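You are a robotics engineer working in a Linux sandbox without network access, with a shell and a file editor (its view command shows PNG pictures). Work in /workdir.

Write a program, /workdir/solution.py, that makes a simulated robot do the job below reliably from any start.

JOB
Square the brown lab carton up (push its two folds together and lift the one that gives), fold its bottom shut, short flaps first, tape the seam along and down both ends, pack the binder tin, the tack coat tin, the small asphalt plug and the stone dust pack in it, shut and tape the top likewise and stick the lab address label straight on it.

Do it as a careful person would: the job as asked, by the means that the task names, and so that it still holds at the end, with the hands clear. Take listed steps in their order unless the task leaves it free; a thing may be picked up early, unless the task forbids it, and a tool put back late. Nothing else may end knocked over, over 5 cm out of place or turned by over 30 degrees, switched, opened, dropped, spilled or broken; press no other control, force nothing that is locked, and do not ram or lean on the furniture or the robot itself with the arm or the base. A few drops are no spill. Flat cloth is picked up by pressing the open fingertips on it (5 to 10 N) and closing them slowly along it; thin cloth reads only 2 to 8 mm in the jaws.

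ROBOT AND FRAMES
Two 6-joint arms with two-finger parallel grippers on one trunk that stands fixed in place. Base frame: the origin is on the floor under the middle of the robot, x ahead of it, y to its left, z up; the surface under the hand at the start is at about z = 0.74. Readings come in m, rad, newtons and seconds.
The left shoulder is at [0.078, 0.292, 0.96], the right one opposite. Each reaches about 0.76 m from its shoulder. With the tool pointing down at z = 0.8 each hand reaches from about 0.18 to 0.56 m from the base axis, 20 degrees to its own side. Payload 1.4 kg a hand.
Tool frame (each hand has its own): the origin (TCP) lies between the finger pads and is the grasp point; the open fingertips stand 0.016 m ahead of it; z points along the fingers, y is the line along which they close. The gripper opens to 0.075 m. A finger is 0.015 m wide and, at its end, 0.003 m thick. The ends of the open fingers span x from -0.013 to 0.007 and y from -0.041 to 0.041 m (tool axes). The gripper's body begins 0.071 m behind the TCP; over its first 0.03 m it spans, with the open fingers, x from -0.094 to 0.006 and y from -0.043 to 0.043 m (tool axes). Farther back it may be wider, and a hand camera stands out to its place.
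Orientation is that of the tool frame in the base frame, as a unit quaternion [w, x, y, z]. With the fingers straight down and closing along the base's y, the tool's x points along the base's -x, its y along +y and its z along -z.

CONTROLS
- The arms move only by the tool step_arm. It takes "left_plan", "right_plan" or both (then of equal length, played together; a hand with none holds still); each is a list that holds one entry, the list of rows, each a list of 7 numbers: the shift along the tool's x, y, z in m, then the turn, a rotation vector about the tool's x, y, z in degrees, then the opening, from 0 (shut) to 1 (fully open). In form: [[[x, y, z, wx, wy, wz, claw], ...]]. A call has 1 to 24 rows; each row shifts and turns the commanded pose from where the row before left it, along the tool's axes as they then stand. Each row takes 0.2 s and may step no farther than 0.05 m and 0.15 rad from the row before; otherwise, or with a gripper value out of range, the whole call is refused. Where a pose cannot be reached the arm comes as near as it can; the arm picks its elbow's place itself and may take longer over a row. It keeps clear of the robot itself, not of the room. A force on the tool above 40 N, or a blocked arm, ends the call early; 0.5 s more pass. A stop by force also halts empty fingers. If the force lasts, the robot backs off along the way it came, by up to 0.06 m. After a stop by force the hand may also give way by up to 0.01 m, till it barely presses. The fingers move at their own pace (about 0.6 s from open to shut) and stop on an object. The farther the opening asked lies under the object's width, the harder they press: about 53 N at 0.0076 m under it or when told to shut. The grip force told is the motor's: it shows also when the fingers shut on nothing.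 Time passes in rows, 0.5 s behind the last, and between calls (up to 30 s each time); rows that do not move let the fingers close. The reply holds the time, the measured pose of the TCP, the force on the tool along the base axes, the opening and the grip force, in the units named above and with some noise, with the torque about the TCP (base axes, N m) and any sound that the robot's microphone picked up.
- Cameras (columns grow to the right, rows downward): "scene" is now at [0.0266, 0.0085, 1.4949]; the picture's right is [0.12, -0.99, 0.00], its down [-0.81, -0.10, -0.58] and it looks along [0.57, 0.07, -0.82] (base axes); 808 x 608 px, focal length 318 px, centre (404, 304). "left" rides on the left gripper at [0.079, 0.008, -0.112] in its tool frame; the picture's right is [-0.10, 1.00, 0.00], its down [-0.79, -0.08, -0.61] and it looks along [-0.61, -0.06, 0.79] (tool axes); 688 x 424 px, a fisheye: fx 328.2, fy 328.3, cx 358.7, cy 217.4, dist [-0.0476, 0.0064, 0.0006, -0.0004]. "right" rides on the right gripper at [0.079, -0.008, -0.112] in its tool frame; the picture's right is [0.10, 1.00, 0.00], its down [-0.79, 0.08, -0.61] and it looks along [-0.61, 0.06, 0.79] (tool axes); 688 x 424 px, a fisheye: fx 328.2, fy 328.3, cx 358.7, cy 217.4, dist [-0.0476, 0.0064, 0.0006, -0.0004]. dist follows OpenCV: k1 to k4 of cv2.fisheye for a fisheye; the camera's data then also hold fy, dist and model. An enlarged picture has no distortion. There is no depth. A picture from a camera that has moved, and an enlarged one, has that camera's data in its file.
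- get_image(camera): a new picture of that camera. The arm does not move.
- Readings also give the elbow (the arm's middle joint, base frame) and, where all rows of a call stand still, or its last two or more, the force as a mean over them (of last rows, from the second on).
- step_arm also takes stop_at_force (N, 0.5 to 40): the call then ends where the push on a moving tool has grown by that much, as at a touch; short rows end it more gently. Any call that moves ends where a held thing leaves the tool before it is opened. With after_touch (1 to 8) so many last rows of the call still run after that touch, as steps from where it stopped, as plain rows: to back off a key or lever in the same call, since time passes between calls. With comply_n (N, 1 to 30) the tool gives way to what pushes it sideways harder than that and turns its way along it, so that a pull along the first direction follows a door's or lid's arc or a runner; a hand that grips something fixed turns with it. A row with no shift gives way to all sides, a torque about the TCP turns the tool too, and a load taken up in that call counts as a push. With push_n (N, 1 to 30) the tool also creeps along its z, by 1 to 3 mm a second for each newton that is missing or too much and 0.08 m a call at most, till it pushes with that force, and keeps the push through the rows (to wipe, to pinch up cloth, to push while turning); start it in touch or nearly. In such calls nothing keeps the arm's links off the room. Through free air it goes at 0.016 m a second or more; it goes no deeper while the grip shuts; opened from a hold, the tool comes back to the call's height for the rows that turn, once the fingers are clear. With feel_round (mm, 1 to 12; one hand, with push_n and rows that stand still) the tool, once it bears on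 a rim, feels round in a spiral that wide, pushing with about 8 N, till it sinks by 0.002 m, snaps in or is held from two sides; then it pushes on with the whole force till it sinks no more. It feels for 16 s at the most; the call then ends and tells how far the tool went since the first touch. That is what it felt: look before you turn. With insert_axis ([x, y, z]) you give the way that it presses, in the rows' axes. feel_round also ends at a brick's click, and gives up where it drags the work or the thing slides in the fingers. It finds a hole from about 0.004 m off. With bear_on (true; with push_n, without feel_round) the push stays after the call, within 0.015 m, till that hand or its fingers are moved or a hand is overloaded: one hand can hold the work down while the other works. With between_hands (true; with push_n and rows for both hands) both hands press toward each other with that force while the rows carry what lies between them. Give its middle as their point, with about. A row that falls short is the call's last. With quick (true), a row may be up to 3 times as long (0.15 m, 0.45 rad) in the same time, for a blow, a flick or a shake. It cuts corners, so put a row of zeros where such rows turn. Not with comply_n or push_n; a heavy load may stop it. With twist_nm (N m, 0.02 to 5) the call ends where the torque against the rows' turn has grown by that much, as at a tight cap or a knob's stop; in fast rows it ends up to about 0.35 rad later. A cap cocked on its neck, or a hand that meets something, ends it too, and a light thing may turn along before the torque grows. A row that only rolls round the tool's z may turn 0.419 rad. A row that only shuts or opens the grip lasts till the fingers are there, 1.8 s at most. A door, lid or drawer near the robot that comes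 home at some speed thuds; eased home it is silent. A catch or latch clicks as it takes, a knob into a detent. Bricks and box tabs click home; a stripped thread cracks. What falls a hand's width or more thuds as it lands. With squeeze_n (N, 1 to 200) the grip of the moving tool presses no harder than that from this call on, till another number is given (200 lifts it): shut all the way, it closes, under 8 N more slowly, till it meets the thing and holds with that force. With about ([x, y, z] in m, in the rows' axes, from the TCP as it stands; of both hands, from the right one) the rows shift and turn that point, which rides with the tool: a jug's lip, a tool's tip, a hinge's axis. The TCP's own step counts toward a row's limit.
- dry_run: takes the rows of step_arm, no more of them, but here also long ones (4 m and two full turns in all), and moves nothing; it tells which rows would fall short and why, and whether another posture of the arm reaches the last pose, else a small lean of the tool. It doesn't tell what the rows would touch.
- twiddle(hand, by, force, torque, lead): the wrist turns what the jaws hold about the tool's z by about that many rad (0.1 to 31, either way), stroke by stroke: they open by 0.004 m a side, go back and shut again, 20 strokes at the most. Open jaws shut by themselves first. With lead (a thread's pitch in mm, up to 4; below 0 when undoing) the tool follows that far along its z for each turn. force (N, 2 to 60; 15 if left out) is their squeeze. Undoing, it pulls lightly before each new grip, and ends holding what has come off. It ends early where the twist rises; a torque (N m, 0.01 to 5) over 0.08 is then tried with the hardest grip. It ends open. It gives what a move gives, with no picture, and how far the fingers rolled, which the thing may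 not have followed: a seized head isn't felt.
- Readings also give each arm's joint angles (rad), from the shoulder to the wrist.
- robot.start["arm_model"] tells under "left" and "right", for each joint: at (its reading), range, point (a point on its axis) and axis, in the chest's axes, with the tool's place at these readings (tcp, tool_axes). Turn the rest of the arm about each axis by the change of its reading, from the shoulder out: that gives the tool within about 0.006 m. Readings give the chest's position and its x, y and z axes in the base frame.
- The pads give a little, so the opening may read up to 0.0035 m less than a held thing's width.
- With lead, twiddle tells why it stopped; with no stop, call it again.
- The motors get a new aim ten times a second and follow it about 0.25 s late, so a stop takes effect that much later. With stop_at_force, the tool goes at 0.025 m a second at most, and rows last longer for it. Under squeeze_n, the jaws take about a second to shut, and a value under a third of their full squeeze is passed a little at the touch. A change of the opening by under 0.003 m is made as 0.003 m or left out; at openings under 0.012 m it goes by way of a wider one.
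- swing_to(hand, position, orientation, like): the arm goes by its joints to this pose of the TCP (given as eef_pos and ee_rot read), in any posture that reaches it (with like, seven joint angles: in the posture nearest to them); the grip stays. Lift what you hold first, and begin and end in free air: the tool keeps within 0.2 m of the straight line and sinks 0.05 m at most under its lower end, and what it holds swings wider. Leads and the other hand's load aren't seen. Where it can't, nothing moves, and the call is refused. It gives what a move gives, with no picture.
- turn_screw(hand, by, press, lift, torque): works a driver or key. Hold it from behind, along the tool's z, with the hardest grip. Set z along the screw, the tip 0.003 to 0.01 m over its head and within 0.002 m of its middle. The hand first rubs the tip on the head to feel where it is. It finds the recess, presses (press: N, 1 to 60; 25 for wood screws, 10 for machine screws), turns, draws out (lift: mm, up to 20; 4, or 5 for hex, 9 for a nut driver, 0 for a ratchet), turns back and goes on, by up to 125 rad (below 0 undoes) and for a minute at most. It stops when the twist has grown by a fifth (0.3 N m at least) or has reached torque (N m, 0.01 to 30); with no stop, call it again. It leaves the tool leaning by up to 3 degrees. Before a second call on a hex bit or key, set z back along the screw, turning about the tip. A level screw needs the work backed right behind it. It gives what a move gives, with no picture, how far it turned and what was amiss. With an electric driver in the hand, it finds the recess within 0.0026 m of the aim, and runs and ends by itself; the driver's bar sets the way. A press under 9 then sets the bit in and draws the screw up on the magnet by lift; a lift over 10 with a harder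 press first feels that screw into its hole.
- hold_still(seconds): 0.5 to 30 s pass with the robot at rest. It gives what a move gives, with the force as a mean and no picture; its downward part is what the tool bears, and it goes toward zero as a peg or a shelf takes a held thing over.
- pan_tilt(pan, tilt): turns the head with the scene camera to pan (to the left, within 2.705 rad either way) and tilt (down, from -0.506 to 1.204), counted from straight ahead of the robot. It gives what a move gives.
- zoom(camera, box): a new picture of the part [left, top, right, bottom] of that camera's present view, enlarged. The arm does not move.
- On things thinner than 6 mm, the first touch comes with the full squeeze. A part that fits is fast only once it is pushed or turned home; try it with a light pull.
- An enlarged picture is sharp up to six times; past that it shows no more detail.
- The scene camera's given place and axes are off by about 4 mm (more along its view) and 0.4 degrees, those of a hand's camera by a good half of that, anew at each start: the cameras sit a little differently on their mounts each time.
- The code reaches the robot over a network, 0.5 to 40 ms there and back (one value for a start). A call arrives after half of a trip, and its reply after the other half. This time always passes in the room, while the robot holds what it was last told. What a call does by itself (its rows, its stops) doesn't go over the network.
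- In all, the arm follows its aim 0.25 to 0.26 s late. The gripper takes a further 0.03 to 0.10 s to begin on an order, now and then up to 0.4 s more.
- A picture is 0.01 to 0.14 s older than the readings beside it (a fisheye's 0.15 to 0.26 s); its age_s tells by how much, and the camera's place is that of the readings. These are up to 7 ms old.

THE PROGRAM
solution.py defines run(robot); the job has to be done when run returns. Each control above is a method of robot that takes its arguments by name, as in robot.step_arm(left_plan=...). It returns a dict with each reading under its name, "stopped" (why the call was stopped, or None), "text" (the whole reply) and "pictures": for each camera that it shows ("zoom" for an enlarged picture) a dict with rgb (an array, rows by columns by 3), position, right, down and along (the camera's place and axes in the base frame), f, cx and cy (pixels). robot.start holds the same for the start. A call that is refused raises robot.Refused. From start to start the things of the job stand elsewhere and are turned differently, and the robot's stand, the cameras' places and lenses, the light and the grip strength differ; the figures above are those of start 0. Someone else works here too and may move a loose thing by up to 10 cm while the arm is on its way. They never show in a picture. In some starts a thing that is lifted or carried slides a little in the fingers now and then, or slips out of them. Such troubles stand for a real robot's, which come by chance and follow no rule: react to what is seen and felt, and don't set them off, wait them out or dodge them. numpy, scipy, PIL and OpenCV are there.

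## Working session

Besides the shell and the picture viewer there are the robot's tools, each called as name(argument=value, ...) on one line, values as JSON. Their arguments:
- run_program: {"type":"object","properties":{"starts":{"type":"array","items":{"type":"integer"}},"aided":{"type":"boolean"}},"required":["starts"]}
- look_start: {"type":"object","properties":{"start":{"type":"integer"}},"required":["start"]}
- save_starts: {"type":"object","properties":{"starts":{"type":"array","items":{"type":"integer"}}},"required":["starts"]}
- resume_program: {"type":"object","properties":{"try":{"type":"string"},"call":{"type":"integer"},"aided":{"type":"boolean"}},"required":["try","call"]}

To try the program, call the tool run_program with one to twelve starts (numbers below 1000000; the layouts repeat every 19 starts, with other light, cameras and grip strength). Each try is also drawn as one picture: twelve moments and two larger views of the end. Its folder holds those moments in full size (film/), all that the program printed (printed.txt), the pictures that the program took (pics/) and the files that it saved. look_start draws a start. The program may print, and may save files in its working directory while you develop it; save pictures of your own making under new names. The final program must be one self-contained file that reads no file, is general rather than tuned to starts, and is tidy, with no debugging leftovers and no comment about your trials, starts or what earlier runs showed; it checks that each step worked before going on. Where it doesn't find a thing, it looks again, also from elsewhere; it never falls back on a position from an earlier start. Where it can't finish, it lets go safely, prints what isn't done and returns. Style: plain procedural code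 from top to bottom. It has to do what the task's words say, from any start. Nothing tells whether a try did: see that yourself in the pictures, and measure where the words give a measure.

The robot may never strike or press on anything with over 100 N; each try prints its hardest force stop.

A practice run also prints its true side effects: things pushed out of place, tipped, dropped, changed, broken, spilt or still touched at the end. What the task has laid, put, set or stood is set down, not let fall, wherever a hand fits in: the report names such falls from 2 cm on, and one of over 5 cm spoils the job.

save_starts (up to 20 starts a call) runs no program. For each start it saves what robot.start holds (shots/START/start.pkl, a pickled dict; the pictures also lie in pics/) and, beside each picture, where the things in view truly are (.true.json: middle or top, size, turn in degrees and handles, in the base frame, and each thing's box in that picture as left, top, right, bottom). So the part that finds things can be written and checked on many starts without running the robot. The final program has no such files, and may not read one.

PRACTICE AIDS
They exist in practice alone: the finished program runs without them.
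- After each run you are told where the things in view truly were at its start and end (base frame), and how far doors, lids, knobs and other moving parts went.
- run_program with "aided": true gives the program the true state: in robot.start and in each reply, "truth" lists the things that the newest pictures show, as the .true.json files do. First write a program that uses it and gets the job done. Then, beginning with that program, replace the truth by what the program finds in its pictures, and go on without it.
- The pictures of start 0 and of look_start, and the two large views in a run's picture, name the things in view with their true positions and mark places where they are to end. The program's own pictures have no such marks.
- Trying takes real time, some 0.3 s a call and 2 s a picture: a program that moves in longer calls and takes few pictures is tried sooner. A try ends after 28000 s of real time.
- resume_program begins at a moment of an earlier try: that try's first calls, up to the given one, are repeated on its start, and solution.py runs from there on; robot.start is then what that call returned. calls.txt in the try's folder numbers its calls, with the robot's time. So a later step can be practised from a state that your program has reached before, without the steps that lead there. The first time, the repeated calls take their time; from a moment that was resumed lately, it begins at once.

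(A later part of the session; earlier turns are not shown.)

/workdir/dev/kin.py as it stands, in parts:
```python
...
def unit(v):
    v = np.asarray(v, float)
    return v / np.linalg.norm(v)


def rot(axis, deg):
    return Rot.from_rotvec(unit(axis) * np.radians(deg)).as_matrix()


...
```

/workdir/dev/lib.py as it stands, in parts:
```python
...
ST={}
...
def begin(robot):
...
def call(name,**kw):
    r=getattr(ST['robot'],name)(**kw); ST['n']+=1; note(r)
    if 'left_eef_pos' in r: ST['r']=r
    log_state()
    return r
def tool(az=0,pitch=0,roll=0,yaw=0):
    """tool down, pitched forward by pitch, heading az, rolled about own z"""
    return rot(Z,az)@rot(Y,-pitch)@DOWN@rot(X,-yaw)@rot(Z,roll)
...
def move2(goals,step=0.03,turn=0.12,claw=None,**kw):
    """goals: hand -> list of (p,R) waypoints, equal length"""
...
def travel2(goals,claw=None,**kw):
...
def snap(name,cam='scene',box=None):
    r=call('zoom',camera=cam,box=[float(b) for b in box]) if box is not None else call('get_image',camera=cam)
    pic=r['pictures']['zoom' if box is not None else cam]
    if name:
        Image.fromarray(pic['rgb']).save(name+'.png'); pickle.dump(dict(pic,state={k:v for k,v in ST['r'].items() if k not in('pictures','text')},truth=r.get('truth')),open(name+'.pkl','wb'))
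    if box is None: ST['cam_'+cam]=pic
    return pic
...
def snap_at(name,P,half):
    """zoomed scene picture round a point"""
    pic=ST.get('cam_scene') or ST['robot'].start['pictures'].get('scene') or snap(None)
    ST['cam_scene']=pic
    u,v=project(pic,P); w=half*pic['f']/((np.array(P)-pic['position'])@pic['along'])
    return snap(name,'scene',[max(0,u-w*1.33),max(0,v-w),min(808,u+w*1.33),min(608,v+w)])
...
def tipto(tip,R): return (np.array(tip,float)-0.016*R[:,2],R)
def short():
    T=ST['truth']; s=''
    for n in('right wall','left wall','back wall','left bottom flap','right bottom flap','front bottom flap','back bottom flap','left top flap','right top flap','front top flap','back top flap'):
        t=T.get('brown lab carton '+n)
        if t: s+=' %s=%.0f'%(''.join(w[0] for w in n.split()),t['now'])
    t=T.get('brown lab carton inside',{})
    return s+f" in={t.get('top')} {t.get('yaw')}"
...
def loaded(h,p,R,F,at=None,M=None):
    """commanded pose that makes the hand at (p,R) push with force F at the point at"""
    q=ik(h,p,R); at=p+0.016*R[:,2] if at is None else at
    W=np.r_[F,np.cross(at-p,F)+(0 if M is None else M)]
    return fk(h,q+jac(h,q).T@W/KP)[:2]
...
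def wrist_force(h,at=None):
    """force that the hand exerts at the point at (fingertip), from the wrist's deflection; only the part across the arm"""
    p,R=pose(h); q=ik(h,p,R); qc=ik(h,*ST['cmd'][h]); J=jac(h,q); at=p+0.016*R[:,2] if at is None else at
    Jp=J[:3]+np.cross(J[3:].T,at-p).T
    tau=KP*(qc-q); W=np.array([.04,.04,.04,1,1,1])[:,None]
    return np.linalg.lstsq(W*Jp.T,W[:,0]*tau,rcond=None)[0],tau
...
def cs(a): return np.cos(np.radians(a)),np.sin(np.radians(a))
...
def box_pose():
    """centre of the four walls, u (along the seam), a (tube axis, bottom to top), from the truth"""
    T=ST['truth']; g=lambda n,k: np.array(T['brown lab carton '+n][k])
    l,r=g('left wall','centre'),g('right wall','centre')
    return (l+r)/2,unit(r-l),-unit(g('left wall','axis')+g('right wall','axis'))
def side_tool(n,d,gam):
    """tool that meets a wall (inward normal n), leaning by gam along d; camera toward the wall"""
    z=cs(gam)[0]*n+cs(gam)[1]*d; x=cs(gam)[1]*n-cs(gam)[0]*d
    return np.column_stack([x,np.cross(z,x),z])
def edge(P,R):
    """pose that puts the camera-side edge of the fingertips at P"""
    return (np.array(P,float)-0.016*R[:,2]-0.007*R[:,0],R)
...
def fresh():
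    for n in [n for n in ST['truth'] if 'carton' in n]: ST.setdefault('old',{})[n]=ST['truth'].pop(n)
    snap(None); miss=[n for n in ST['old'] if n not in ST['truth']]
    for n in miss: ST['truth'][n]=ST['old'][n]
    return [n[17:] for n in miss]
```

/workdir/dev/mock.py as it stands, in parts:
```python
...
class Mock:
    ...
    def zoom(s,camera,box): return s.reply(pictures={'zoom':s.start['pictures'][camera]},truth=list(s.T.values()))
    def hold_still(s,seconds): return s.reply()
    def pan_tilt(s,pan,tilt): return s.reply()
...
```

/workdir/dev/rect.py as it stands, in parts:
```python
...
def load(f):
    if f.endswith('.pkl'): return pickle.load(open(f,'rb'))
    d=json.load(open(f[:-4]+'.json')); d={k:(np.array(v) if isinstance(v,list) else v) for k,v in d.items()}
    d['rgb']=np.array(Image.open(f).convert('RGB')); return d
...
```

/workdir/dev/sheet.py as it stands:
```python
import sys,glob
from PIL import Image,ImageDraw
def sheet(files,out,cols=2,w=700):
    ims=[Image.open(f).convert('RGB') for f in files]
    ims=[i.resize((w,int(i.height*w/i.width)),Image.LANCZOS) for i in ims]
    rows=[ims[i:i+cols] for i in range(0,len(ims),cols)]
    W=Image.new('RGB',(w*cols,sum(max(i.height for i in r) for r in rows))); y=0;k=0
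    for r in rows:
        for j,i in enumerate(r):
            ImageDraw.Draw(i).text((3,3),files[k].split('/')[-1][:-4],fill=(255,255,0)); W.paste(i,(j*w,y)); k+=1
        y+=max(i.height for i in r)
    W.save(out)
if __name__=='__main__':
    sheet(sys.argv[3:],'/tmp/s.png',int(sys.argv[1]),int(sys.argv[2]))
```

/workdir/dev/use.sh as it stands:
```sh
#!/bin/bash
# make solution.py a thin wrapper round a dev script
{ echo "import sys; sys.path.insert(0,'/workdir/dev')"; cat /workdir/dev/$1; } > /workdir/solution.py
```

View /tmp/s.png

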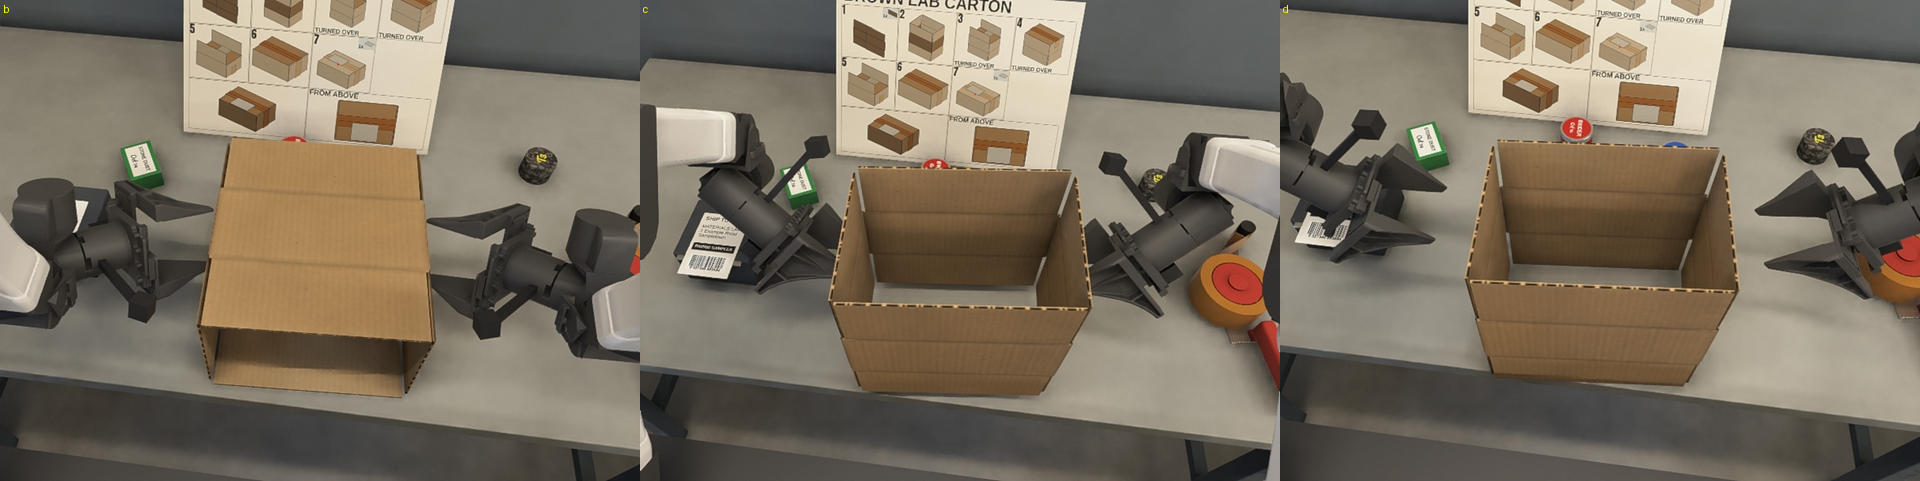

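```bash
cd /workdir; python3 - <<'E'
import pickle
s=pickle.load(open('shots/0/start.pkl','rb'))
for j in s['arm_model']['right']['joints'] if 'joints' in s['arm_model']['right'] else [s['arm_model']['right']]: print(j)
E
cat > dev/e20.py <<'E'
from lib import *
def run(robot):
    begin(robot); fresh()
    c,u,a=box_pose(); u=unit(u*[1,1,0]); v=np.cross(Z,u); N={'left':u,'right':-u}; T=ST['truth']
    H={h:np.array(T['brown lab carton %s bottom flap'%h]['pivot']) for h in N}; print(H)
    def hp(h,th,r=0.06,off=0.0):
        n=N[h]; e=cs(th)[0]*Z+cs(th)[1]*n; out=-cs(th)[0]*n+cs(th)[1]*Z
        gam=np.clip(25+th*0.5,25,80); R=side_tool(n,-Z,gam)
        return tipto(H[h]+r*e+(0.008+off)*out,R)
    def rep(tag):
        snap(None); g=lambda n: T['brown lab carton '+n]['now']
        print(tag,ST['r']['time'],g('left bottom flap'),g('right bottom flap'),g('left wall'),box_pose()[0],wrist_force('left')[0].round(1),wrist_force('right')[0].round(1),ST['r']['stopped'] or '')
    travel2({h:[hp(h,0,off=0.03)] for h in N},claw=0); rep('pre')
    def arc(a,b): move2({h:[hp(h,t) for t in np.linspace(a,b,int(abs(b-a)/10)+2)[1:]] for h in N},step=0.01)
    move2({h:[hp(h,0)] for h in N},step=0.01); rep(0)
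    for a,b in((0,20),(20,45),(45,70),(70,95)): arc(a,b); rep(b)
    arc(95,10); rep('back')
    arc(10,130); rep(130); snap_at('a',c+0.05*Z,0.25)
    arc(130,45); rep('back'); call('hold_still',seconds=3); rep('back')
    arc(45,130); rep(130); call('hold_still',seconds=10); rep(130)
    arc(130,55); rep('back'); call('hold_still',seconds=3); rep('back')
    arc(55,130); rep(130); call('hold_still',seconds=30); rep(130)
    arc(130,65); rep('back'); call('hold_still',seconds=10); rep('back'); snap_at('b',c+0.05*Z,0.25)
E
dev/use.sh e20.py; python3 dev/mock.py dev/e20.py 043_start9 163 2>&1 | grep -E "MOCK|Error|Trace|!!" | head -30
```

```text
{'at': [-0.48991, 0.08465, 0.0, 1.75824, 1.29364, 1.58127, -0.48852], 'range': [[-2.58309, 3.01942], [-1.53589, 2.05949], [0.0, 0.0], [0.03491, 3.05433], [-1.53589, 1.53589], [0.03491, 3.10669], [-2.05949, 2.05949]], 'point': [[0.06, -0.3, -0.0409], [0.0777, -0.3094, 0.0], [0.0777, -0.3094, 0.0], [0.0973, -0.3199, 0.2631], [0.3198, -0.4385, 0.255], [0.355, -0.4573, 0.1812], [0.3201, -0.4391, 0.1457]], 'axis': [[0.0, 0.0, 1.0], [0.4705, 0.8824, 0.0], [0.0, 0.0, 0.0], [0.4705, 0.8824, 0.0], [0.4705, 0.8824, 0.0], [-0.8824, 0.4705, -0.0052], [-0.0003, -0.0117, -0.9999]], 'slides': [False, False, False, False, False, False, False], 'tcp': [0.2761, -0.4406, 0.0147], 'tool_axes': [[-1.0, 0.0013, 0.0003], [0.0013, 0.9999, -0.0117], [-0.0003, -0.0117, -0.9999]]}
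   MOCK call 12 left limit [0.3622 0.0776 0.9493] [-0.3886  0.152   1.901   0.9114 -0.3359 -2.0684]
   MOCK call 12 both near 0.015
   MOCK call 14 left limit [0.3622 0.078  0.9504] [-0.3837  0.1483  1.9052  0.9078 -0.3453 -2.065 ]
   MOCK call 16 left limit [0.3621 0.0786 0.9521] [-0.3762  0.1426  1.9116  0.9023 -0.3598 -2.0597]
   MOCK call 16 both near 0.02
   MOCK call 19 left limit [0.3622 0.0782 0.9151] [-0.4679  0.2431  1.8544  0.9527 -0.1489 -2.1244]
   MOCK call 19 both near 0.002
   MOCK call 23 left limit [0.3623 0.0761 0.9438] [-0.4118  0.1714  1.8804  0.9299 -0.2896 -2.0849]
   MOCK call 23 both near 0.022
   MOCK call 27 left limit [0.3622 0.0782 0.9151] [-0.4678  0.2431  1.8547  0.9524 -0.1489 -2.1243]
   MOCK call 27 both near 0.002
   MOCK call 31 left limit [0.3623 0.076  0.9435] [-0.4129  0.1724  1.8794  0.9308 -0.2873 -2.0857]
   MOCK call 31 both near 0.022
   MOCK call 35 left limit [0.3622 0.0783 0.915 ] [-0.4677  0.2431  1.855   0.9521 -0.1489 -2.1242]
   MOCK call 35 both near 0.002
```

```bash
cd /workdir; sed -i "s/gam=np.clip(25+th\*0.5,25,80); R=side_tool(n,-Z,gam)/gam=np.clip(40+th*0.15,25,80); R=side_tool(n,-Z,gam)@rot(Z,180)/" dev/e20.py; dev/use.sh e20.py; python3 dev/mock.py dev/e20.py 043_start9 163 2>&1 | grep -E "MOCK|Error|Trace|!!" | head -30
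```

```text
(no output)
```

resume_program(try="043_start9", call=132, aided=true)

```text
start 9: the program ran to its end; ended at 253 s after 40 calls; force stops 0; side effects: none; picture: runs/044_start9/film.png
truly, at the start (base frame, m): binder tin middle [0.692, 0.063, 0.758], turned -178.0 degrees; brown lab carton inside top [0.415, 0.135, 0.828], turned -90.0 degrees; tack coat tin middle [0.658, -0.103, 0.758], turned 163.0 degrees; small asphalt plug middle [0.718, -0.337, 0.759], turned -10.0 degrees; stone dust pack middle [0.635, 0.306, 0.757], turned -151.0 degrees; lab address label middle [0.455, 0.38, 0.815], turned -90.0 degrees; brown lab carton back bottom flap middle [0.366, -0.035, 0.752], turned to 0.0 degrees (shut 90.0, open 0.0); brown lab carton back wall middle [0.46, -0.035, 0.752], turned to 178.0 degrees (shut 90.0, open 0.0); brown lab carton left bottom flap middle [0.37, 0.175, 0.749], turned to 0.0 degrees (shut 90.0, open 0.0); brown lab carton front bottom flap middle [0.366, 0.135, 0.742], turned to 0.0 degrees (shut 90.0, open 0.0); brown lab carton left wall middle [0.46, 0.175, 0.749], turned to 2.0 degrees (shut 90.0, open 0.0); label feeder middle [0.481, 0.38, 0.777], turned -90.0 degrees; brown lab carton back top flap middle [0.554, -0.035, 0.752], turned to 0.0 degrees (shut 90.0, open 0.0); red tape gun middle [0.466, -0.271, 0.769], turned 10.0 degrees; brown lab carton left top flap middle [0.55, 0.175, 0.749], turned to 0.0 degrees (shut 90.0, open 0.0); brown lab carton front top flap middle [0.554, 0.135, 0.742], turned to 0.0 degrees (shut 90.0, open 0.0)
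truly, at the end (base frame, m): brown lab carton middle [0.284, 0.0, 0.876], turned -85.0 degrees; binder tin middle [0.692, 0.063, 0.758], turned -178.0 degrees; brown lab carton inside top [0.37, 0.007, 0.921], turned -85.0 degrees; tack coat tin middle [0.658, -0.103, 0.758], turned 163.0 degrees; stone dust pack middle [0.635, 0.306, 0.757], turned -151.0 degrees; lab address label middle [0.455, 0.38, 0.815], turned -90.0 degrees; brown lab carton right bottom flap middle [0.379, -0.081, 0.934], turned to 75.9 degrees (shut 90.0, open 0.0); brown lab carton left bottom flap middle [0.362, 0.089, 0.936], turned to 72.1 degrees (shut 90.0, open 0.0); brown lab carton right wall middle [0.381, -0.123, 0.876], turned to 87.7 degrees (shut 90.0, open 0.0); brown lab carton left wall middle [0.36, 0.13, 0.876], turned to 87.7 degrees (shut 90.0, open 0.0); brown lab carton front bottom flap middle [0.284, 0.0, 0.97], turned to -0.0 degrees (shut 90.0, open 0.0); brown lab carton back bottom flap middle [0.457, 0.007, 0.97], turned to 0.0 degrees (shut 90.0, open 0.0); brown lab carton back wall middle [0.457, 0.007, 0.876], turned to 92.3 degrees (shut 90.0, open 0.0); brown lab carton right top flap middle [0.381, -0.123, 0.787], turned to 0.0 degrees (shut 90.0, open 0.0); brown lab carton left top flap middle [0.36, 0.13, 0.787], turned to -0.0 degrees (shut 90.0, open 0.0); brown lab carton front top flap middle [0.284, 0.0, 0.783], turned to -0.0 degrees (shut 90.0, open 0.0)
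truly, parts that move: brown lab carton back bottom flap turns from 90 (shut) to 0 (open) degrees: 0 at the start, 0 to 0 on the way, 0 at the end; brown lab carton back wall turns from 90 (shut) to 0 (open) degrees: 178 at the start, 54.3 to 178 on the way, 92.3 at the end; brown lab carton left bottom flap turns from 90 (shut) to 0 (open) degrees: 0 at the start, 0 to 119.6 on the way, 72.1 at the end; brown lab carton front bottom flap turns from 90 (shut) to 0 (open) degrees: 0 at the start, 0 to 0 on the way, -0 at the end; brown lab carton left wall turns from 90 (shut) to 0 (open) degrees: 2 at the start, 2 to 125.7 on the way, 87.7 at the end; brown lab carton back top flap turns from 90 (shut) to 0 (open) degrees: 0 at the start, 0 to 0 on the way, 0 at the end; brown lab carton left top flap turns from 90 (shut) to 0 (open) degrees: 0 at the start, 0 to 0 on the way, -0 at the end; brown lab carton front top flap turns from 90 (shut) to 0 (open) degrees: 0 at the start, 0 to 0 on the way, -0 at the end
{'left': array([0.358, 0.131, 0.923]), 'right': array([ 0.378, -0.122,  0.923])}
pre 169.3 -0.0 0.0 87.8 [0.368  0.0045 0.876 ] [-0.   0.9  1.4] [-0.1 -1.1  1.9] 
0 170.5 -0.0 0.0 87.8 [0.368  0.0045 0.876 ] [0.1 1.3 1.2] [-0.3 -1.   0.9] 
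20 171.7 8.1 6.9 87.7 [0.3685 0.0035 0.876 ] [ 0.5 -1.   0. ] [-0.1  1.  -0.1] 
45 172.9 30.4 27.1 87.7 [0.37  0.004 0.876] [ 1.1 -2.2 -2.3] [ 0.1  3.4 -2.7] 
70 174.1 55.2 54.3 87.7 [0.37  0.004 0.876] [ 1.4 -2.6 -3.6] [ 0.1  3.5 -3.9] 
95 175.3 87.7 87.8 87.8 [0.3715 0.0045 0.876 ] [ 1.3 -2.2 -3.6] [ 0.2  3.2 -5.3] 
back 178.5 43.4 43.6 87.8 [0.3705 0.004  0.876 ] [-0.1  1.1  1.9] [-0.7 -1.1  1.7] 
130 181.7 116.2 121.1 87.8 [0.371  0.0045 0.876 ] [ 0.7  1.4 -3.2] [ 0.  -1.4 -3.6] 
back 184.8 61.1 63.8 87.7 [0.3705 0.0035 0.876 ] [-0.   1.4  1.7] [-0.5 -1.5  2.1] 
back 188.3 61.1 63.8 87.7 [0.3705 0.0035 0.876 ] [-0.   1.4  1.6] [-0.5 -1.5  2.1] 
130 190.9 118.0 122.3 87.8 [0.3705 0.0035 0.876 ] [ 0.6  1.4 -3.1] [-0.  -1.6 -3. ] 
130 201.5 118.2 122.7 87.8 [0.3705 0.0035 0.876 ] [ 0.7  1.3 -2.9] [-0.1 -1.8 -2.8] 
back 203.7 71.0 73.9 87.8 [0.3705 0.0035 0.876 ] [-0.3  1.5  2.3] [-0.8 -1.5  2.2] 
back 207.3 71.0 73.9 87.8 [0.3705 0.0035 0.876 ] [-0.3  1.5  2.3] [-0.8 -1.5  2.3] 
130 209.5 119.1 125.1 87.7 [0.3705 0.0035 0.876 ] [ 0.4  1.4 -2.9] [ 0.1 -1.4 -2.9] 
130 240.1 119.6 125.5 87.7 [0.3705 0.0035 0.876 ] [ 0.4  1.7 -2.4] [ 0.  -1.7 -2.2] 
back 242.1 72.1 75.9 87.7 [0.3705 0.0035 0.876 ] [-0.3  1.2  2.3] [-0.5 -1.2  2.5] 
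back 252.7 72.1 75.9 87.7 [0.3705 0.0035 0.876 ] [-0.1  1.3  2.4] [-0.4 -1.   2. ]
```

```bash
cd /workdir; tail -1 runs/044_start9/calls.txt; cat > dev/e21.py <<'E'
from lib import *
def run(robot):
    begin(robot); fresh()
    c,u,a=box_pose(); u=unit(u*[1,1,0]); v=np.cross(Z,u); T=ST['truth']; yaw=np.degrees(np.arctan2(u[1],u[0]))
    N={'left':v,'right':-v}; H={h:c+0.051*Z-0.087*N[h] for h in N}
    RL=side_tool(unit(u+0.6*v),-Z,35)@rot(Z,180); RR=rot(v,30)@tool(yaw+90,15)
    R={'left':RL,'right':RR}
    def hp(h,th,r=0.06,off=0.0):
        n=N[h]; e=cs(th)[0]*Z+cs(th)[1]*n; out=-cs(th)[0]*n+cs(th)[1]*Z
        return tipto(H[h]+r*e+(0.006+off)*out+(0.01 if h=='right' else -0.01)*u,R[h])
    def rep(tag):
        snap(None); g=lambda n: T['brown lab carton '+n]['now']
        print(tag,ST['r']['time'],'short',g('left bottom flap'),g('right bottom flap'),'long',g('front bottom flap'),g('back bottom flap'),g('left wall'),*box_pose(),wrist_force('left')[0].round(1),wrist_force('right')[0].round(1),ST['r']['stopped'] or '')
    move2({h:[(ST['cmd'][h][0]+0.03*Z+(-0.09 if h=='left' else 0.09)*u,None)] for h in N})
    def sh(a,d): return (a[0]+d,a[1])
    travel2({'left':[sh(hp('left',0,off=0.035),-0.17*u),sh(hp('left',0,off=0.035),-0.08*u),hp('left',0,off=0.035)],'right':[sh(hp('right',0,off=0.04),0.17*u),sh(hp('right',0,off=0.04),0.08*u),hp('right',0,off=0.04)]},claw=0); rep('pre')
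    def arc(a,b): move2({h:[hp(h,t) for t in np.linspace(a,b,int(abs(b-a)/10)+2)[1:]] for h in N},step=0.01)
    move2({h:[hp(h,0,off=0.015)] for h in N},step=0.01); rep(0); snap_at('a',c+0.05*Z,0.25)
    for a,b in((0,15),(15,30),(30,45),(45,60),(60,75),(75,90),(90,100),(100,110)):
        arc(a,b); rep(b)
    snap_at('b',c+0.05*Z,0.25); call('hold_still',seconds=10); rep('held')
    arc(110,45); rep('back'); snap_at('c',c+0.05*Z,0.25)
E
dev/use.sh e21.py; python3 dev/mock.py dev/e21.py 044_start9 253 2>&1 | grep -E "MOCK|Error|Trace|!!" | head -30
```

```text
172 252.8 s zoom
   MOCK call 12 both near 0.029
   MOCK call 14 both near 0.025
   MOCK call 16 both near 0.026
   MOCK call 18 both near 0.026
   MOCK call 20 both near 0.026
   MOCK call 22 both near 0.027
   MOCK call 27 both near 0.026
```

resume_program(try="044_start9", call=172, aided=true)

```text
start 9: the program ran to its end; ended at 282 s after 29 calls; force stops 0; side effects: lc carton front bottom is still touched; lc carton back bottom is still touched; picture: runs/045_start9/film.png
truly, at the start (base frame, m): binder tin middle [0.692, 0.063, 0.758], turned -178.0 degrees; brown lab carton inside top [0.415, 0.135, 0.828], turned -90.0 degrees; tack coat tin middle [0.658, -0.103, 0.758], turned 163.0 degrees; small asphalt plug middle [0.718, -0.337, 0.759], turned -10.0 degrees; stone dust pack middle [0.635, 0.306, 0.757], turned -151.0 degrees; lab address label middle [0.455, 0.38, 0.815], turned -90.0 degrees; brown lab carton back bottom flap middle [0.366, -0.035, 0.752], turned to 0.0 degrees (shut 90.0, open 0.0); brown lab carton back wall middle [0.46, -0.035, 0.752], turned to 178.0 degrees (shut 90.0, open 0.0); brown lab carton left bottom flap middle [0.37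, 0.175, 0.749], turned to 0.0 degrees (shut 90.0, open 0.0); brown lab carton front bottom flap middle [0.366, 0.135, 0.742], turned to 0.0 degrees (shut 90.0, open 0.0); brown lab carton left wall middle [0.46, 0.175, 0.749], turned to 2.0 degrees (shut 90.0, open 0.0); label feeder middle [0.481, 0.38, 0.777], turned -90.0 degrees; brown lab carton back top flap middle [0.554, -0.035, 0.752], turned to 0.0 degrees (shut 90.0, open 0.0); red tape gun middle [0.466, -0.271, 0.769], turned 10.0 degrees; brown lab carton left top flap middle [0.55, 0.175, 0.749], turned to 0.0 degrees (shut 90.0, open 0.0); brown lab carton front top flap middle [0.554, 0.135, 0.742], turned to 0.0 degrees (shut 90.0, open 0.0)
truly, at the end (base frame, m): brown lab carton middle [0.297, 0.033, 0.876], turned -105.0 degrees; binder tin middle [0.692, 0.063, 0.758], turned -178.0 degrees; brown lab carton inside top [0.381, 0.01, 0.921], turned -105.0 degrees; tack coat tin middle [0.658, -0.103, 0.758], turned 163.0 degrees; small asphalt plug middle [0.718, -0.337, 0.759], turned -10.0 degrees; stone dust pack middle [0.635, 0.306, 0.757], turned -151.0 degrees; lab address label middle [0.455, 0.38, 0.815], turned -90.0 degrees; brown lab carton front bottom flap middle [0.303, 0.032, 0.97], turned to 7.7 degrees (shut 90.0, open 0.0); brown lab carton back bottom flap middle [0.458, -0.011, 0.97], turned to 9.3 degrees (shut 90.0, open 0.0); brown lab carton back wall middle [0.465, -0.013, 0.876], turned to 90.2 degrees (shut 90.0, open 0.0); brown lab carton right bottom flap middle [0.359, -0.072, 0.934], turned to 75.9 degrees (shut 90.0, open 0.0); brown lab carton left bottom flap middle [0.403, 0.092, 0.935], turned to 74.2 degrees (shut 90.0, open 0.0); brown lab carton front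 top flap middle [0.297, 0.033, 0.783], turned to 0.5 degrees (shut 90.0, open 0.0); brown lab carton right wall middle [0.348, -0.112, 0.876], turned to 89.8 degrees (shut 90.0, open 0.0); brown lab carton left wall middle [0.414, 0.132, 0.876], turned to 89.8 degrees (shut 90.0, open 0.0); brown lab carton back top flap middle [0.461, -0.012, 0.783], turned to 4.5 degrees (shut 90.0, open 0.0)
truly, parts that move: brown lab carton back bottom flap turns from 90 (shut) to 0 (open) degrees: 0 at the start, 0 to 9.4 on the way, 9.3 at the end; brown lab carton back wall turns from 90 (shut) to 0 (open) degrees: 178 at the start, 89.7 to 178 on the way, 90.2 at the end; brown lab carton left bottom flap turns from 90 (shut) to 0 (open) degrees: 0 at the start, 0 to 119.6 on the way, 74.2 at the end; brown lab carton front bottom flap turns from 90 (shut) to 0 (open) degrees: 0 at the start, 0 to 9 on the way, 7.7 at the end; brown lab carton left wall turns from 90 (shut) to 0 (open) degrees: 2 at the start, 2 to 90.3 on the way, 89.8 at the end; brown lab carton back top flap turns from 90 (shut) to 0 (open) degrees: 0 at the start, 0 to 16 on the way, 4.5 at the end; brown lab carton left top flap turns from 90 (shut) to 0 (open) degrees: 0 at the start, 0 to 0 on the way, -0 at the end; brown lab carton front top flap turns from 90 (shut) to 0 (open) degrees: 0 at the start, -8.1 to 0.5 on the way, 0.5 at the end
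pre 258.8 short 72.1 75.9 long -0.0 0.0 87.7 [0.3705 0.0035 0.876 ] [ 0.0827 -0.9966  0.    ] [-0. -0. -1.] [0.8 0.4 0.8] [-0.8 -1.   0.5] 
0 260.0 short 72.1 75.9 long -0.0 0.0 87.7 [0.3705 0.0035 0.876 ] [ 0.0827 -0.9966  0.    ] [-0. -0. -1.] [0.4 0.4 0.8] [ 0.1 -0.2 -0.4] 
15 261.8 short 72.1 75.9 long 4.2 6.5 90.3 [0.3665 0.002  0.876 ] [-0.0039 -1.      0.    ] [-0. -0. -1.] [ 2.7  0.2 -0.1] [-1.7 -0.7  0.3] 
30 262.8 short 72.2 75.9 long 6.9 8.5 89.7 [0.3675 0.0005 0.876 ] [-0.0119 -0.9999  0.    ] [-0. -0. -1.] [ 5.1 -0.  -1.3] [-3.5 -0.3 -0.6] 
45 263.8 short 72.2 75.9 long 7.3 8.5 89.7 [ 0.3705 -0.001   0.876 ] [-0.0275 -0.9996  0.    ] [-0. -0. -1.] [ 8.1 -2.5 -4.2] [-5.5  0.2 -1.9] 
60 264.8 short 72.3 75.9 long 8.7 7.5 90.1 [ 0.375 -0.002  0.876] [-0.0393 -0.9992  0.    ] [-0. -0. -1.] [10.8 -5.  -7.5] [-7.7  1.  -3.7] 
75 265.8 short 72.5 75.9 long 9.0 7.4 90.2 [ 0.38  -0.002  0.876] [-0.0393 -0.9992  0.    ] [-0. -0. -1.] [ 12.8  -7.7 -10.7] [-8.5  2.3 -5.9] 
90 266.8 short 72.6 75.9 long 9.0 7.6 90.1 [ 0.3865 -0.0025  0.876 ] [-0.0434 -0.9991  0.    ] [-0. -0. -1.] [ 12.4  -6.1 -10.4] [-8.6  3.8 -8.4] 
100 267.8 short 72.8 75.9 long 8.4 8.3 89.9 [ 0.393  -0.0025  0.875 ] [-0.0395 -0.9992  0.    ] [-0.01 -0.   -1.  ] [11.2 -3.5 -9.3] [-8.1  4.9 -9.9] 
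110 268.8 short 73.0 75.9 long 7.7 9.0 89.7 [ 0.397 -0.002  0.874] [-0.0393 -0.9992  0.    ] [-0.01 -0.   -1.  ] [10.3 -1.9 -8.8] [ -7.1   6.3 -11.9] 
held 279.8 short 74.0 76.2 long 8.1 9.4 89.8 [ 0.397  -0.002   0.8745] [-0.0393 -0.9992  0.0039] [-0.01 -0.   -1.  ] [10.1 -1.4 -8.3] [ -7.1   6.3 -11.8] 
back 281.8 short 74.2 75.9 long 7.7 9.3 89.8 [0.381 0.01  0.876] [-0.2611 -0.9653  0.    ] [-0. -0. -1.] [4.3 1.1 2.7] [-5.7  1.4 -2.3]
```

```bash
cd /workdir; cat > dev/e22.py <<'E'
from lib import *
def run(robot):
    begin(robot); fresh()
    c,u,a=box_pose(); u=unit(u*[1,1,0]); v=np.cross(Z,u); N={'left':u,'right':-u}; T=ST['truth']
    H={h:np.array(T['brown lab carton %s bottom flap'%h]['pivot']) for h in N}; print(H)
    def hp(h,th,off=0.0,f=0):
        r=np.interp(th,[90,150],[0.06,0.048])
        n=N[h]; e=cs(th)[0]*Z+cs(th)[1]*n; out=-cs(th)[0]*n+cs(th)[1]*Z
        gam=np.interp(th,[0,110,150],[40,60,78]); R=side_tool(n,-Z,gam)@rot(Z,180)
        P=H[h]+r*e+(0.003+off)*out
        return loaded(h,*edge(P,R),-f*out,at=P)
    def rep(tag):
        snap(None); g=lambda n: T['brown lab carton '+n]['now']
        print(tag,ST['r']['time'],g('left bottom flap'),g('right bottom flap'),g('left wall'),box_pose()[0],wrist_force('left')[0].round(1),wrist_force('right')[0].round(1),ST['r']['stopped'] or '')
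    def arc(a,b,f=0): move2({h:[hp(h,t,f=f) for t in np.linspace(a,b,int(abs(b-a)/10)+2)[1:]] for h in N},step=0.01)
    arc(65,120,4); rep(120)
    for a,b in((120,130),(130,140),(140,150),(150,160)): arc(a,b,6); rep(b)
    snap_at('a',c+0.05*Z,0.25)
    call('hold_still',seconds=5); rep('5'); arc(160,70); rep('back')
    arc(70,160,6); call('hold_still',seconds=20); rep('25'); arc(160,70); rep('back')
E
dev/use.sh e22.py; python3 dev/mock.py dev/e22.py 044_start9 253 2>&1 | grep -E "MOCK|Error|Trace|!!" | head -30
```

```text
   MOCK call 15 both near 0.026
   MOCK call 20 both near 0.026
```

resume_program(try="044_start9", call=172, aided=true)

```text
start 9: the program ran to its end; ended at 297 s after 21 calls; force stops 0; side effects: none; picture: runs/046_start9/film.png
truly, at the start (base frame, m): binder tin middle [0.692, 0.063, 0.758], turned -178.0 degrees; brown lab carton inside top [0.415, 0.135, 0.828], turned -90.0 degrees; tack coat tin middle [0.658, -0.103, 0.758], turned 163.0 degrees; small asphalt plug middle [0.718, -0.337, 0.759], turned -10.0 degrees; stone dust pack middle [0.635, 0.306, 0.757], turned -151.0 degrees; lab address label middle [0.455, 0.38, 0.815], turned -90.0 degrees; brown lab carton back bottom flap middle [0.366, -0.035, 0.752], turned to 0.0 degrees (shut 90.0, open 0.0); brown lab carton back wall middle [0.46, -0.035, 0.752], turned to 178.0 degrees (shut 90.0, open 0.0); brown lab carton left bottom flap middle [0.37, 0.175, 0.749], turned to 0.0 degrees (shut 90.0, open 0.0); brown lab carton front bottom flap middle [0.366, 0.135, 0.742], turned to 0.0 degrees (shut 90.0, open 0.0); brown lab carton left wall middle [0.46, 0.175, 0.749], turned to 2.0 degrees (shut 90.0, open 0.0); label feeder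 middle [0.481, 0.38, 0.777], turned -90.0 degrees; brown lab carton back top flap middle [0.554, -0.035, 0.752], turned to 0.0 degrees (shut 90.0, open 0.0); red tape gun middle [0.466, -0.271, 0.769], turned 10.0 degrees; brown lab carton left top flap middle [0.55, 0.175, 0.749], turned to 0.0 degrees (shut 90.0, open 0.0); brown lab carton front top flap middle [0.554, 0.135, 0.742], turned to 0.0 degrees (shut 90.0, open 0.0)
truly, at the end (base frame, m): brown lab carton middle [0.287, 0.0, 0.876], turned -85.0 degrees; binder tin middle [0.692, 0.063, 0.758], turned -178.0 degrees; brown lab carton inside top [0.374, 0.007, 0.921], turned -85.0 degrees; tack coat tin middle [0.658, -0.103, 0.758], turned 163.0 degrees; stone dust pack middle [0.635, 0.306, 0.757], turned -151.0 degrees; lab address label middle [0.455, 0.38, 0.815], turned -90.0 degrees; brown lab carton right bottom flap middle [0.382, -0.081, 0.912], turned to 105.6 degrees (shut 90.0, open 0.0); brown lab carton left bottom flap middle [0.366, 0.088, 0.914], turned to 102.9 degrees (shut 90.0, open 0.0); brown lab carton right wall middle [0.384, -0.123, 0.876], turned to 87.8 degrees (shut 90.0, open 0.0); brown lab carton left wall middle [0.364, 0.13, 0.876], turned to 87.8 degrees (shut 90.0, open 0.0); brown lab carton front bottom flap middle [0.287, 0.0, 0.97], turned to -0.0 degrees (shut 90.0, open 0.0); brown lab carton back bottom flap middle [0.461, 0.007, 0.97], turned to 0.0 degrees (shut 90.0, open 0.0); brown lab carton back wall middle [0.461, 0.007, 0.876], turned to 92.2 degrees (shut 90.0, open 0.0); brown lab carton right top flap middle [0.384, -0.123, 0.787], turned to 0.0 degrees (shut 90.0, open 0.0); brown lab carton left top flap middle [0.364, 0.13, 0.787], turned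 to -0.0 degrees (shut 90.0, open 0.0); brown lab carton front top flap middle [0.287, 0.0, 0.783], turned to -0.4 degrees (shut 90.0, open 0.0)
truly, parts that move: brown lab carton back bottom flap turns from 90 (shut) to 0 (open) degrees: 0 at the start, 0 to 0 on the way, 0 at the end; brown lab carton back wall turns from 90 (shut) to 0 (open) degrees: 178 at the start, 92.2 to 178 on the way, 92.2 at the end; brown lab carton left bottom flap turns from 90 (shut) to 0 (open) degrees: 0 at the start, 0 to 169.3 on the way, 102.9 at the end; brown lab carton front bottom flap turns from 90 (shut) to 0 (open) degrees: 0 at the start, 0 to 0 on the way, -0 at the end; brown lab carton left wall turns from 90 (shut) to 0 (open) degrees: 2 at the start, 2 to 87.8 on the way, 87.8 at the end; brown lab carton back top flap turns from 90 (shut) to 0 (open) degrees: 0 at the start, 0 to 1.8 on the way, 1.8 at the end; brown lab carton left top flap turns from 90 (shut) to 0 (open) degrees: 0 at the start, 0 to 0 on the way, -0 at the end; brown lab carton front top flap turns from 90 (shut) to 0 (open) degrees: 0 at the start, -0.4 to 0.4 on the way, -0.4 at the end
{'left': array([0.36 , 0.13 , 0.923]), 'right': array([ 0.381, -0.123,  0.923])}
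120 255.8 127.8 131.3 87.7 [0.3695 0.0035 0.876 ] [ 0.6  2.6 -1.9] [ 0.  -2.6 -2.2] 
130 257.1 146.8 149.9 87.7 [0.3695 0.0035 0.876 ] [ 0.3  3.2 -1.1] [-0.  -3.4 -1.7] 
140 258.2 157.2 162.9 87.7 [0.3695 0.0035 0.876 ] [ 0.3  3.7 -0. ] [-0.1 -3.6 -0.3] 
150 259.2 169.1 172.0 87.7 [0.3695 0.0035 0.876 ] [0.2 3.8 0.8] [ 0.2 -4.1  0.3] 
160 260.2 169.3 172.0 87.7 [0.3705 0.0035 0.876 ] [ 0.3  4.2 -0.2] [ 0.6 -4.7 -0.8] 
5 266.1 169.3 172.0 87.7 [0.3705 0.0035 0.876 ] [ 0.3  4.2 -0. ] [ 0.7 -4.8 -0.8] 
back 269.6 102.6 104.6 87.7 [0.3715 0.0035 0.876 ] [0.  1.5 2.6] [-0.5 -1.   1.9] 
25 293.7 168.5 172.0 87.8 [0.3725 0.0035 0.876 ] [ 0.9  5.  -0.7] [ 1.  -4.7 -1.1] 
back 297.1 102.9 105.6 87.8 [0.374  0.0035 0.876 ] [0.1 1.2 2.4] [-0.5 -1.3  2.3]
```

```bash
cd /workdir; tail -1 runs/046_start9/calls.txt; dev/use.sh e21.py; python3 dev/mock.py dev/e21.py 046_start9 298 2>&1 | grep -E "MOCK|Error|Trace|!!" | head -30
```

```text
193 297.2 s get_image
   MOCK call 12 both near 0.029
   MOCK call 14 both near 0.025
   MOCK call 16 both near 0.026
   MOCK call 18 both near 0.026
   MOCK call 20 both near 0.026
   MOCK call 22 both near 0.027
   MOCK call 27 both near 0.026
```

resume_program(try="046_start9", call=193, aided=true)

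```text
start 9: the program ran to its end; ended at 326 s after 29 calls; force stops 0; side effects: lc carton back bottom is still touched; lc carton front bottom is still touched; picture: runs/047_start9/film.png
truly, at the start (base frame, m): binder tin middle [0.692, 0.063, 0.758], turned -178.0 degrees; brown lab carton inside top [0.415, 0.135, 0.828], turned -90.0 degrees; tack coat tin middle [0.658, -0.103, 0.758], turned 163.0 degrees; small asphalt plug middle [0.718, -0.337, 0.759], turned -10.0 degrees; stone dust pack middle [0.635, 0.306, 0.757], turned -151.0 degrees; lab address label middle [0.455, 0.38, 0.815], turned -90.0 degrees; brown lab carton back bottom flap middle [0.366, -0.035, 0.752], turned to 0.0 degrees (shut 90.0, open 0.0); brown lab carton back wall middle [0.46, -0.035, 0.752], turned to 178.0 degrees (shut 90.0, open 0.0); brown lab carton left bottom flap middle [0.37, 0.175, 0.749], turned to 0.0 degrees (shut 90.0, open 0.0); brown lab carton front bottom flap middle [0.366, 0.135, 0.742], turned to 0.0 degrees (shut 90.0, open 0.0); brown lab carton left wall middle [0.46, 0.175, 0.749], turned to 2.0 degrees (shut 90.0, open 0.0); label feeder middle [0.481, 0.38, 0.777], turned -90.0 degrees; brown lab carton back top flap middle [0.554, -0.035, 0.752], turned to 0.0 degrees (shut 90.0, open 0.0); red tape gun middle [0.466, -0.271, 0.769], turned 10.0 degrees; brown lab carton left top flap middle [0.55, 0.175, 0.749], turned to 0.0 degrees (shut 90.0, open 0.0); brown lab carton front top flap middle [0.554, 0.135, 0.742], turned to 0.0 degrees (shut 90.0, open 0.0)
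truly, at the end (base frame, m): brown lab carton middle [0.308, 0.021, 0.876], turned -96.0 degrees; binder tin middle [0.692, 0.063, 0.758], turned -178.0 degrees; brown lab carton inside top [0.395, 0.012, 0.921], turned -96.0 degrees; tack coat tin middle [0.658, -0.103, 0.758], turned 163.0 degrees; small asphalt plug middle [0.718, -0.337, 0.759], turned -10.0 degrees; stone dust pack middle [0.635, 0.306, 0.757], turned -151.0 degrees; lab address label middle [0.455, 0.38, 0.815], turned -90.0 degrees; brown lab carton front bottom flap middle [0.313, 0.02, 0.97], turned to 6.0 degrees (shut 90.0, open 0.0); brown lab carton back bottom flap middle [0.457, -0.001, 0.963], turned to 33.6 degrees (shut 90.0, open 0.0); brown lab carton right bottom flap middle [0.387, -0.076, 0.912], turned to 105.3 degrees (shut 90.0, open 0.0); brown lab carton back wall middle [0.48, -0.003, 0.876], turned to 92.3 degrees (shut 90.0, open 0.0); brown lab carton left bottom flap middle [0.401, 0.093, 0.914], turned to 102.7 degrees (shut 90.0, open 0.0); brown lab carton right wall middle [0.382, -0.118, 0.876], turned to 87.7 degrees (shut 90.0, open 0.0); brown lab carton left wall middle [0.407, 0.135, 0.876], turned to 87.7 degrees (shut 90.0, open 0.0); brown lab carton front top flap middle [0.309, 0.021, 0.783], turned to 0.1 degrees (shut 90.0, open 0.0); brown lab carton back top flap middle [0.481, -0.003, 0.783], turned to -0.2 degrees (shut 90.0, open 0.0)
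truly, parts that move: brown lab carton back bottom flap turns from 90 (shut) to 0 (open) degrees: 0 at the start, 0 to 35.7 on the way, 33.6 at the end; brown lab carton back wall turns from 90 (shut) to 0 (open) degrees: 178 at the start, 87.8 to 178 on the way, 92.3 at the end; brown lab carton left bottom flap turns from 90 (shut) to 0 (open) degrees: 0 at the start, 0 to 169.3 on the way, 102.7 at the end; brown lab carton front bottom flap turns from 90 (shut) to 0 (open) degrees: 0 at the start, 0 to 11.3 on the way, 6 at the end; brown lab carton left wall turns from 90 (shut) to 0 (open) degrees: 2 at the start, 2 to 92.2 on the way, 87.7 at the end; brown lab carton back top flap turns from 90 (shut) to 0 (open) degrees: 0 at the start, -0.2 to 13 on the way, -0.2 at the end; brown lab carton left top flap turns from 90 (shut) to 0 (open) degrees: 0 at the start, 0 to 0 on the way, -0 at the end; brown lab carton front top flap turns from 90 (shut) to 0 (open) degrees: 0 at the start, -3.7 to 0.5 on the way, 0.1 at the end
pre 303.0 short 102.9 105.6 long -0.0 0.0 87.8 [0.374  0.0035 0.876 ] [ 0.0788 -0.9969  0.    ] [-0. -0. -1.] [ 1.4 -0.1  0.1] [-2.  -1.7  0.2] 
0 304.2 short 102.9 105.6 long -0.0 0.0 87.8 [0.374  0.0035 0.876 ] [ 0.0788 -0.9969  0.    ] [-0. -0. -1.] [0.6 0.5 0.5] [-0.2 -0.5 -0. ] 
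15 306.0 short 102.9 105.5 long 3.9 6.6 92.2 [0.3715 0.0015 0.876 ] [-0.0356 -0.9994  0.    ] [-0. -0. -1.] [ 2.8 -0.2 -0.7] [-1.9 -0.7  0.2] 
30 307.0 short 102.9 105.5 long 6.4 11.7 92.2 [0.375  0.0015 0.876 ] [-0.0866 -0.9962  0.    ] [-0. -0. -1.] [ 4.1  0.1 -0.5] [-3.  -0.2 -0.5] 
45 308.0 short 102.9 105.5 long 10.1 17.5 92.2 [0.378  0.0005 0.876 ] [-0.0944 -0.9955  0.    ] [-0. -0. -1.] [ 6.7 -1.7 -3.1] [-3.9  0.1 -1.7] 
60 309.0 short 102.9 105.5 long 11.3 22.1 92.2 [0.383 0.    0.876] [-0.0948 -0.9955  0.    ] [-0. -0. -1.] [ 8.6 -3.2 -5. ] [-5.2  1.  -2.9] 
75 310.0 short 102.9 105.5 long 10.5 26.7 92.2 [ 0.39   -0.0005  0.876 ] [-0.0866 -0.9962  0.    ] [-0. -0. -1.] [ 9.1 -2.2 -5. ] [-5.6  1.9 -4.9] 
90 311.0 short 102.9 105.5 long 10.2 33.0 92.2 [ 0.4005 -0.0005  0.876 ] [-0.0434 -0.9991  0.    ] [-0.01 -0.   -1.  ] [ 8.7 -2.  -5.9] [-5.9  2.1 -6.4] 
100 312.0 short 102.9 105.4 long 9.7 35.0 92.2 [ 0.4035 -0.0005  0.876 ] [-0.0434 -0.9991  0.    ] [-0.01 -0.   -1.  ] [ 9.3 -3.4 -7.4] [-6.1  2.  -7.3] 
110 313.0 short 102.8 105.4 long 9.5 35.6 92.2 [ 0.405  -0.0005  0.875 ] [-0.0395 -0.9992  0.    ] [-0.01 -0.   -1.  ] [ 10.4  -6.2 -10.2] [-4.4  4.4 -9.5] 
held 323.9 short 102.8 105.4 long 9.6 35.7 92.2 [ 0.4055 -0.0005  0.875 ] [-0.0434 -0.9991  0.    ] [-0.01 -0.   -1.  ] [ 10.3  -5.9 -10. ] [-4.5  4.2 -9.5] 
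back 325.9 short 102.7 105.3 long 6.0 33.6 87.7 [0.3945 0.0085 0.876 ] [-0.0983 -0.9952  0.    ] [-0. -0. -1.] [2.1 1.7 2.6] [-4.3 -0.2 -1.9]
```

```bash
cd /workdir; python3 dev/sheet.py 3 640 runs/047_start9/a.png runs/047_start9/b.png runs/047_start9/c.png
```

```text
(no output)
```

View /tmp/s.png

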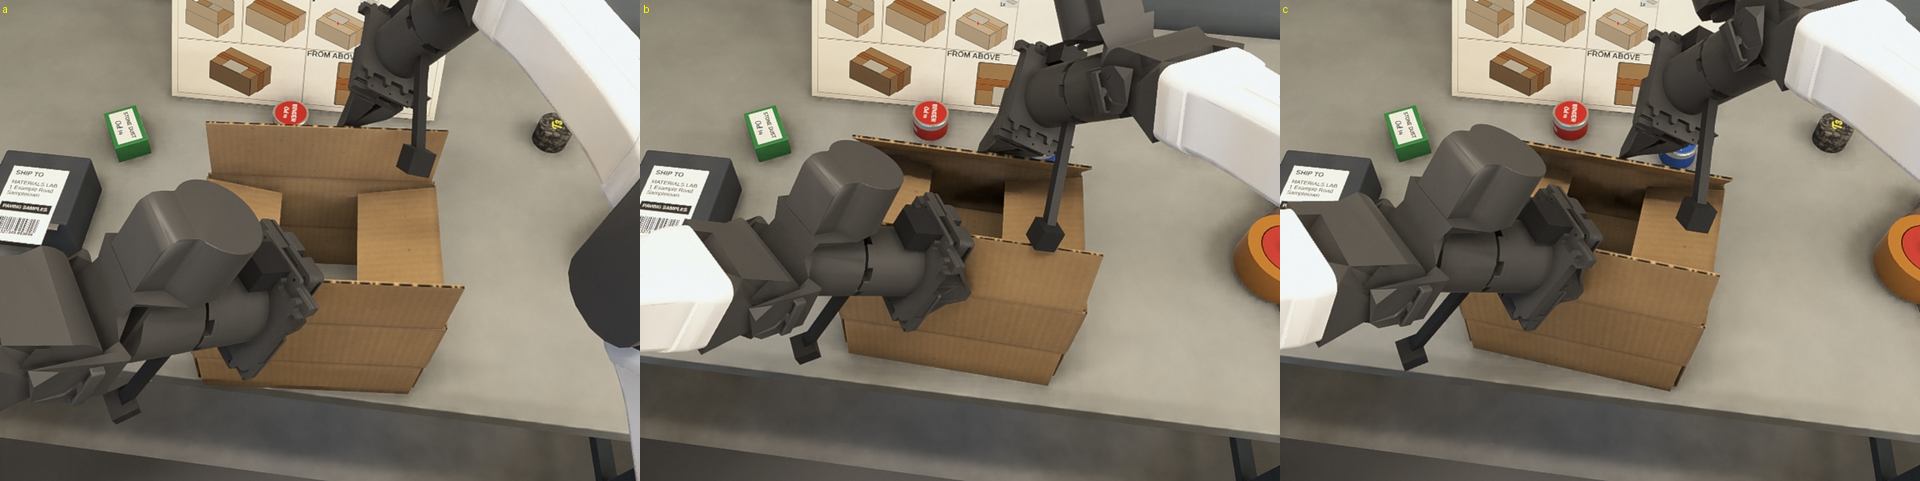

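```bash
cd /workdir; cat > dev/e23.py <<'E'
from lib import *
def run(robot):
    begin(robot); fresh()
    c,u,a=box_pose(); u=unit(u*[1,1,0]); v=np.cross(Z,u); T=ST['truth']; yaw=np.degrees(np.arctan2(u[1],u[0]))
    N={'left':v,'right':-v}; H={h:c+0.051*Z-0.087*N[h] for h in N}
    def hp(h,th,r=0.066,off=0.0,f=0):
        n=N[h]; e=cs(th)[0]*Z+cs(th)[1]*n; out=-cs(th)[0]*n+cs(th)[1]*Z
        R=side_tool(unit(u+1.3*v),-Z,np.interp(th,[0,90],[20,35]))@rot(Z,180) if h=='left' else rot(v,25)@tool(yaw+90,10)
        P=H[h]+r*e+(0.006+off)*out
        return loaded(h,*tipto(P,R),-f*out)
    def rep(tag):
        snap(None); g=lambda n: T['brown lab carton '+n]['now']
        print(tag,ST['r']['time'],'short',g('left bottom flap'),g('right bottom flap'),'long',g('front bottom flap'),g('back bottom flap'),g('left wall'),*box_pose()[:2],wrist_force('left')[0].round(1),wrist_force('right')[0].round(1),ST['r']['stopped'] or '')
    move2({h:[(ST['cmd'][h][0]+0.03*Z+(-0.09 if h=='left' else 0.09)*u,None)] for h in N})
    def sh(a,d): return (a[0]+d,a[1])
    travel2({'left':[sh(hp('left',0,off=0.035),-0.17*u),sh(hp('left',0,off=0.035),-0.08*u),hp('left',0,off=0.035)],'right':[sh(hp('right',0,off=0.04),0.17*u),sh(hp('right',0,off=0.04),0.08*u),hp('right',0,off=0.04)]},claw=0); rep('pre')
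    def arc(a,b,f): move2({h:[hp(h,t,f=f) for t in np.linspace(a,b,int(abs(b-a)/10)+2)[1:]] for h in N},step=0.01)
    move2({h:[hp(h,0,off=0.01)] for h in N},step=0.01); rep(0)
    move2({h:[hp(h,0,f=7)] for h in N},step=0.01); rep(0); snap_at('a',c+0.05*Z,0.25)
    for a,b in((0,15),(15,30),(30,45),(45,60),(60,75),(75,90),(90,100)):
        arc(a,b,10); rep(b)
    snap_at('b',c+0.05*Z,0.25); call('hold_still',seconds=6); rep('held')
    arc(100,75,5); arc(75,40,0); rep('back'); snap_at('c',c+0.05*Z,0.25)
E
dev/use.sh e23.py; python3 dev/mock.py dev/e23.py 046_start9 298 2>&1 | grep -E "MOCK|Error|Trace|!!" | head -30
```

```text
Traceback (most recent call last):
TypeError: 'NoneType' object is not subscriptable
```

```bash
cd /workdir; python3 dev/mock.py dev/e23.py 046_start9 298 2>&1 | cut -c1-200 | tail -12
```

```text
  File "/workdir/dev/e23.py", line 10, in hp
    return loaded(h,*tipto(P,R),-f*out)
  File "/workdir/dev/lib.py", line 161, in loaded
    return fk(h,q+jac(h,q).T@W/KP)[:2]
                  ~~~^^^^^
  File "/workdir/dev/lib.py", line 153, in jac
    p,R,_=fk(h,q); J=np.zeros((6,6))
          ~~^^^^^
  File "/workdir/dev/kin.py", line 21, in fk
    az = q[0]
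         ~^^^
TypeError: 'NoneType' object is not subscriptable
```

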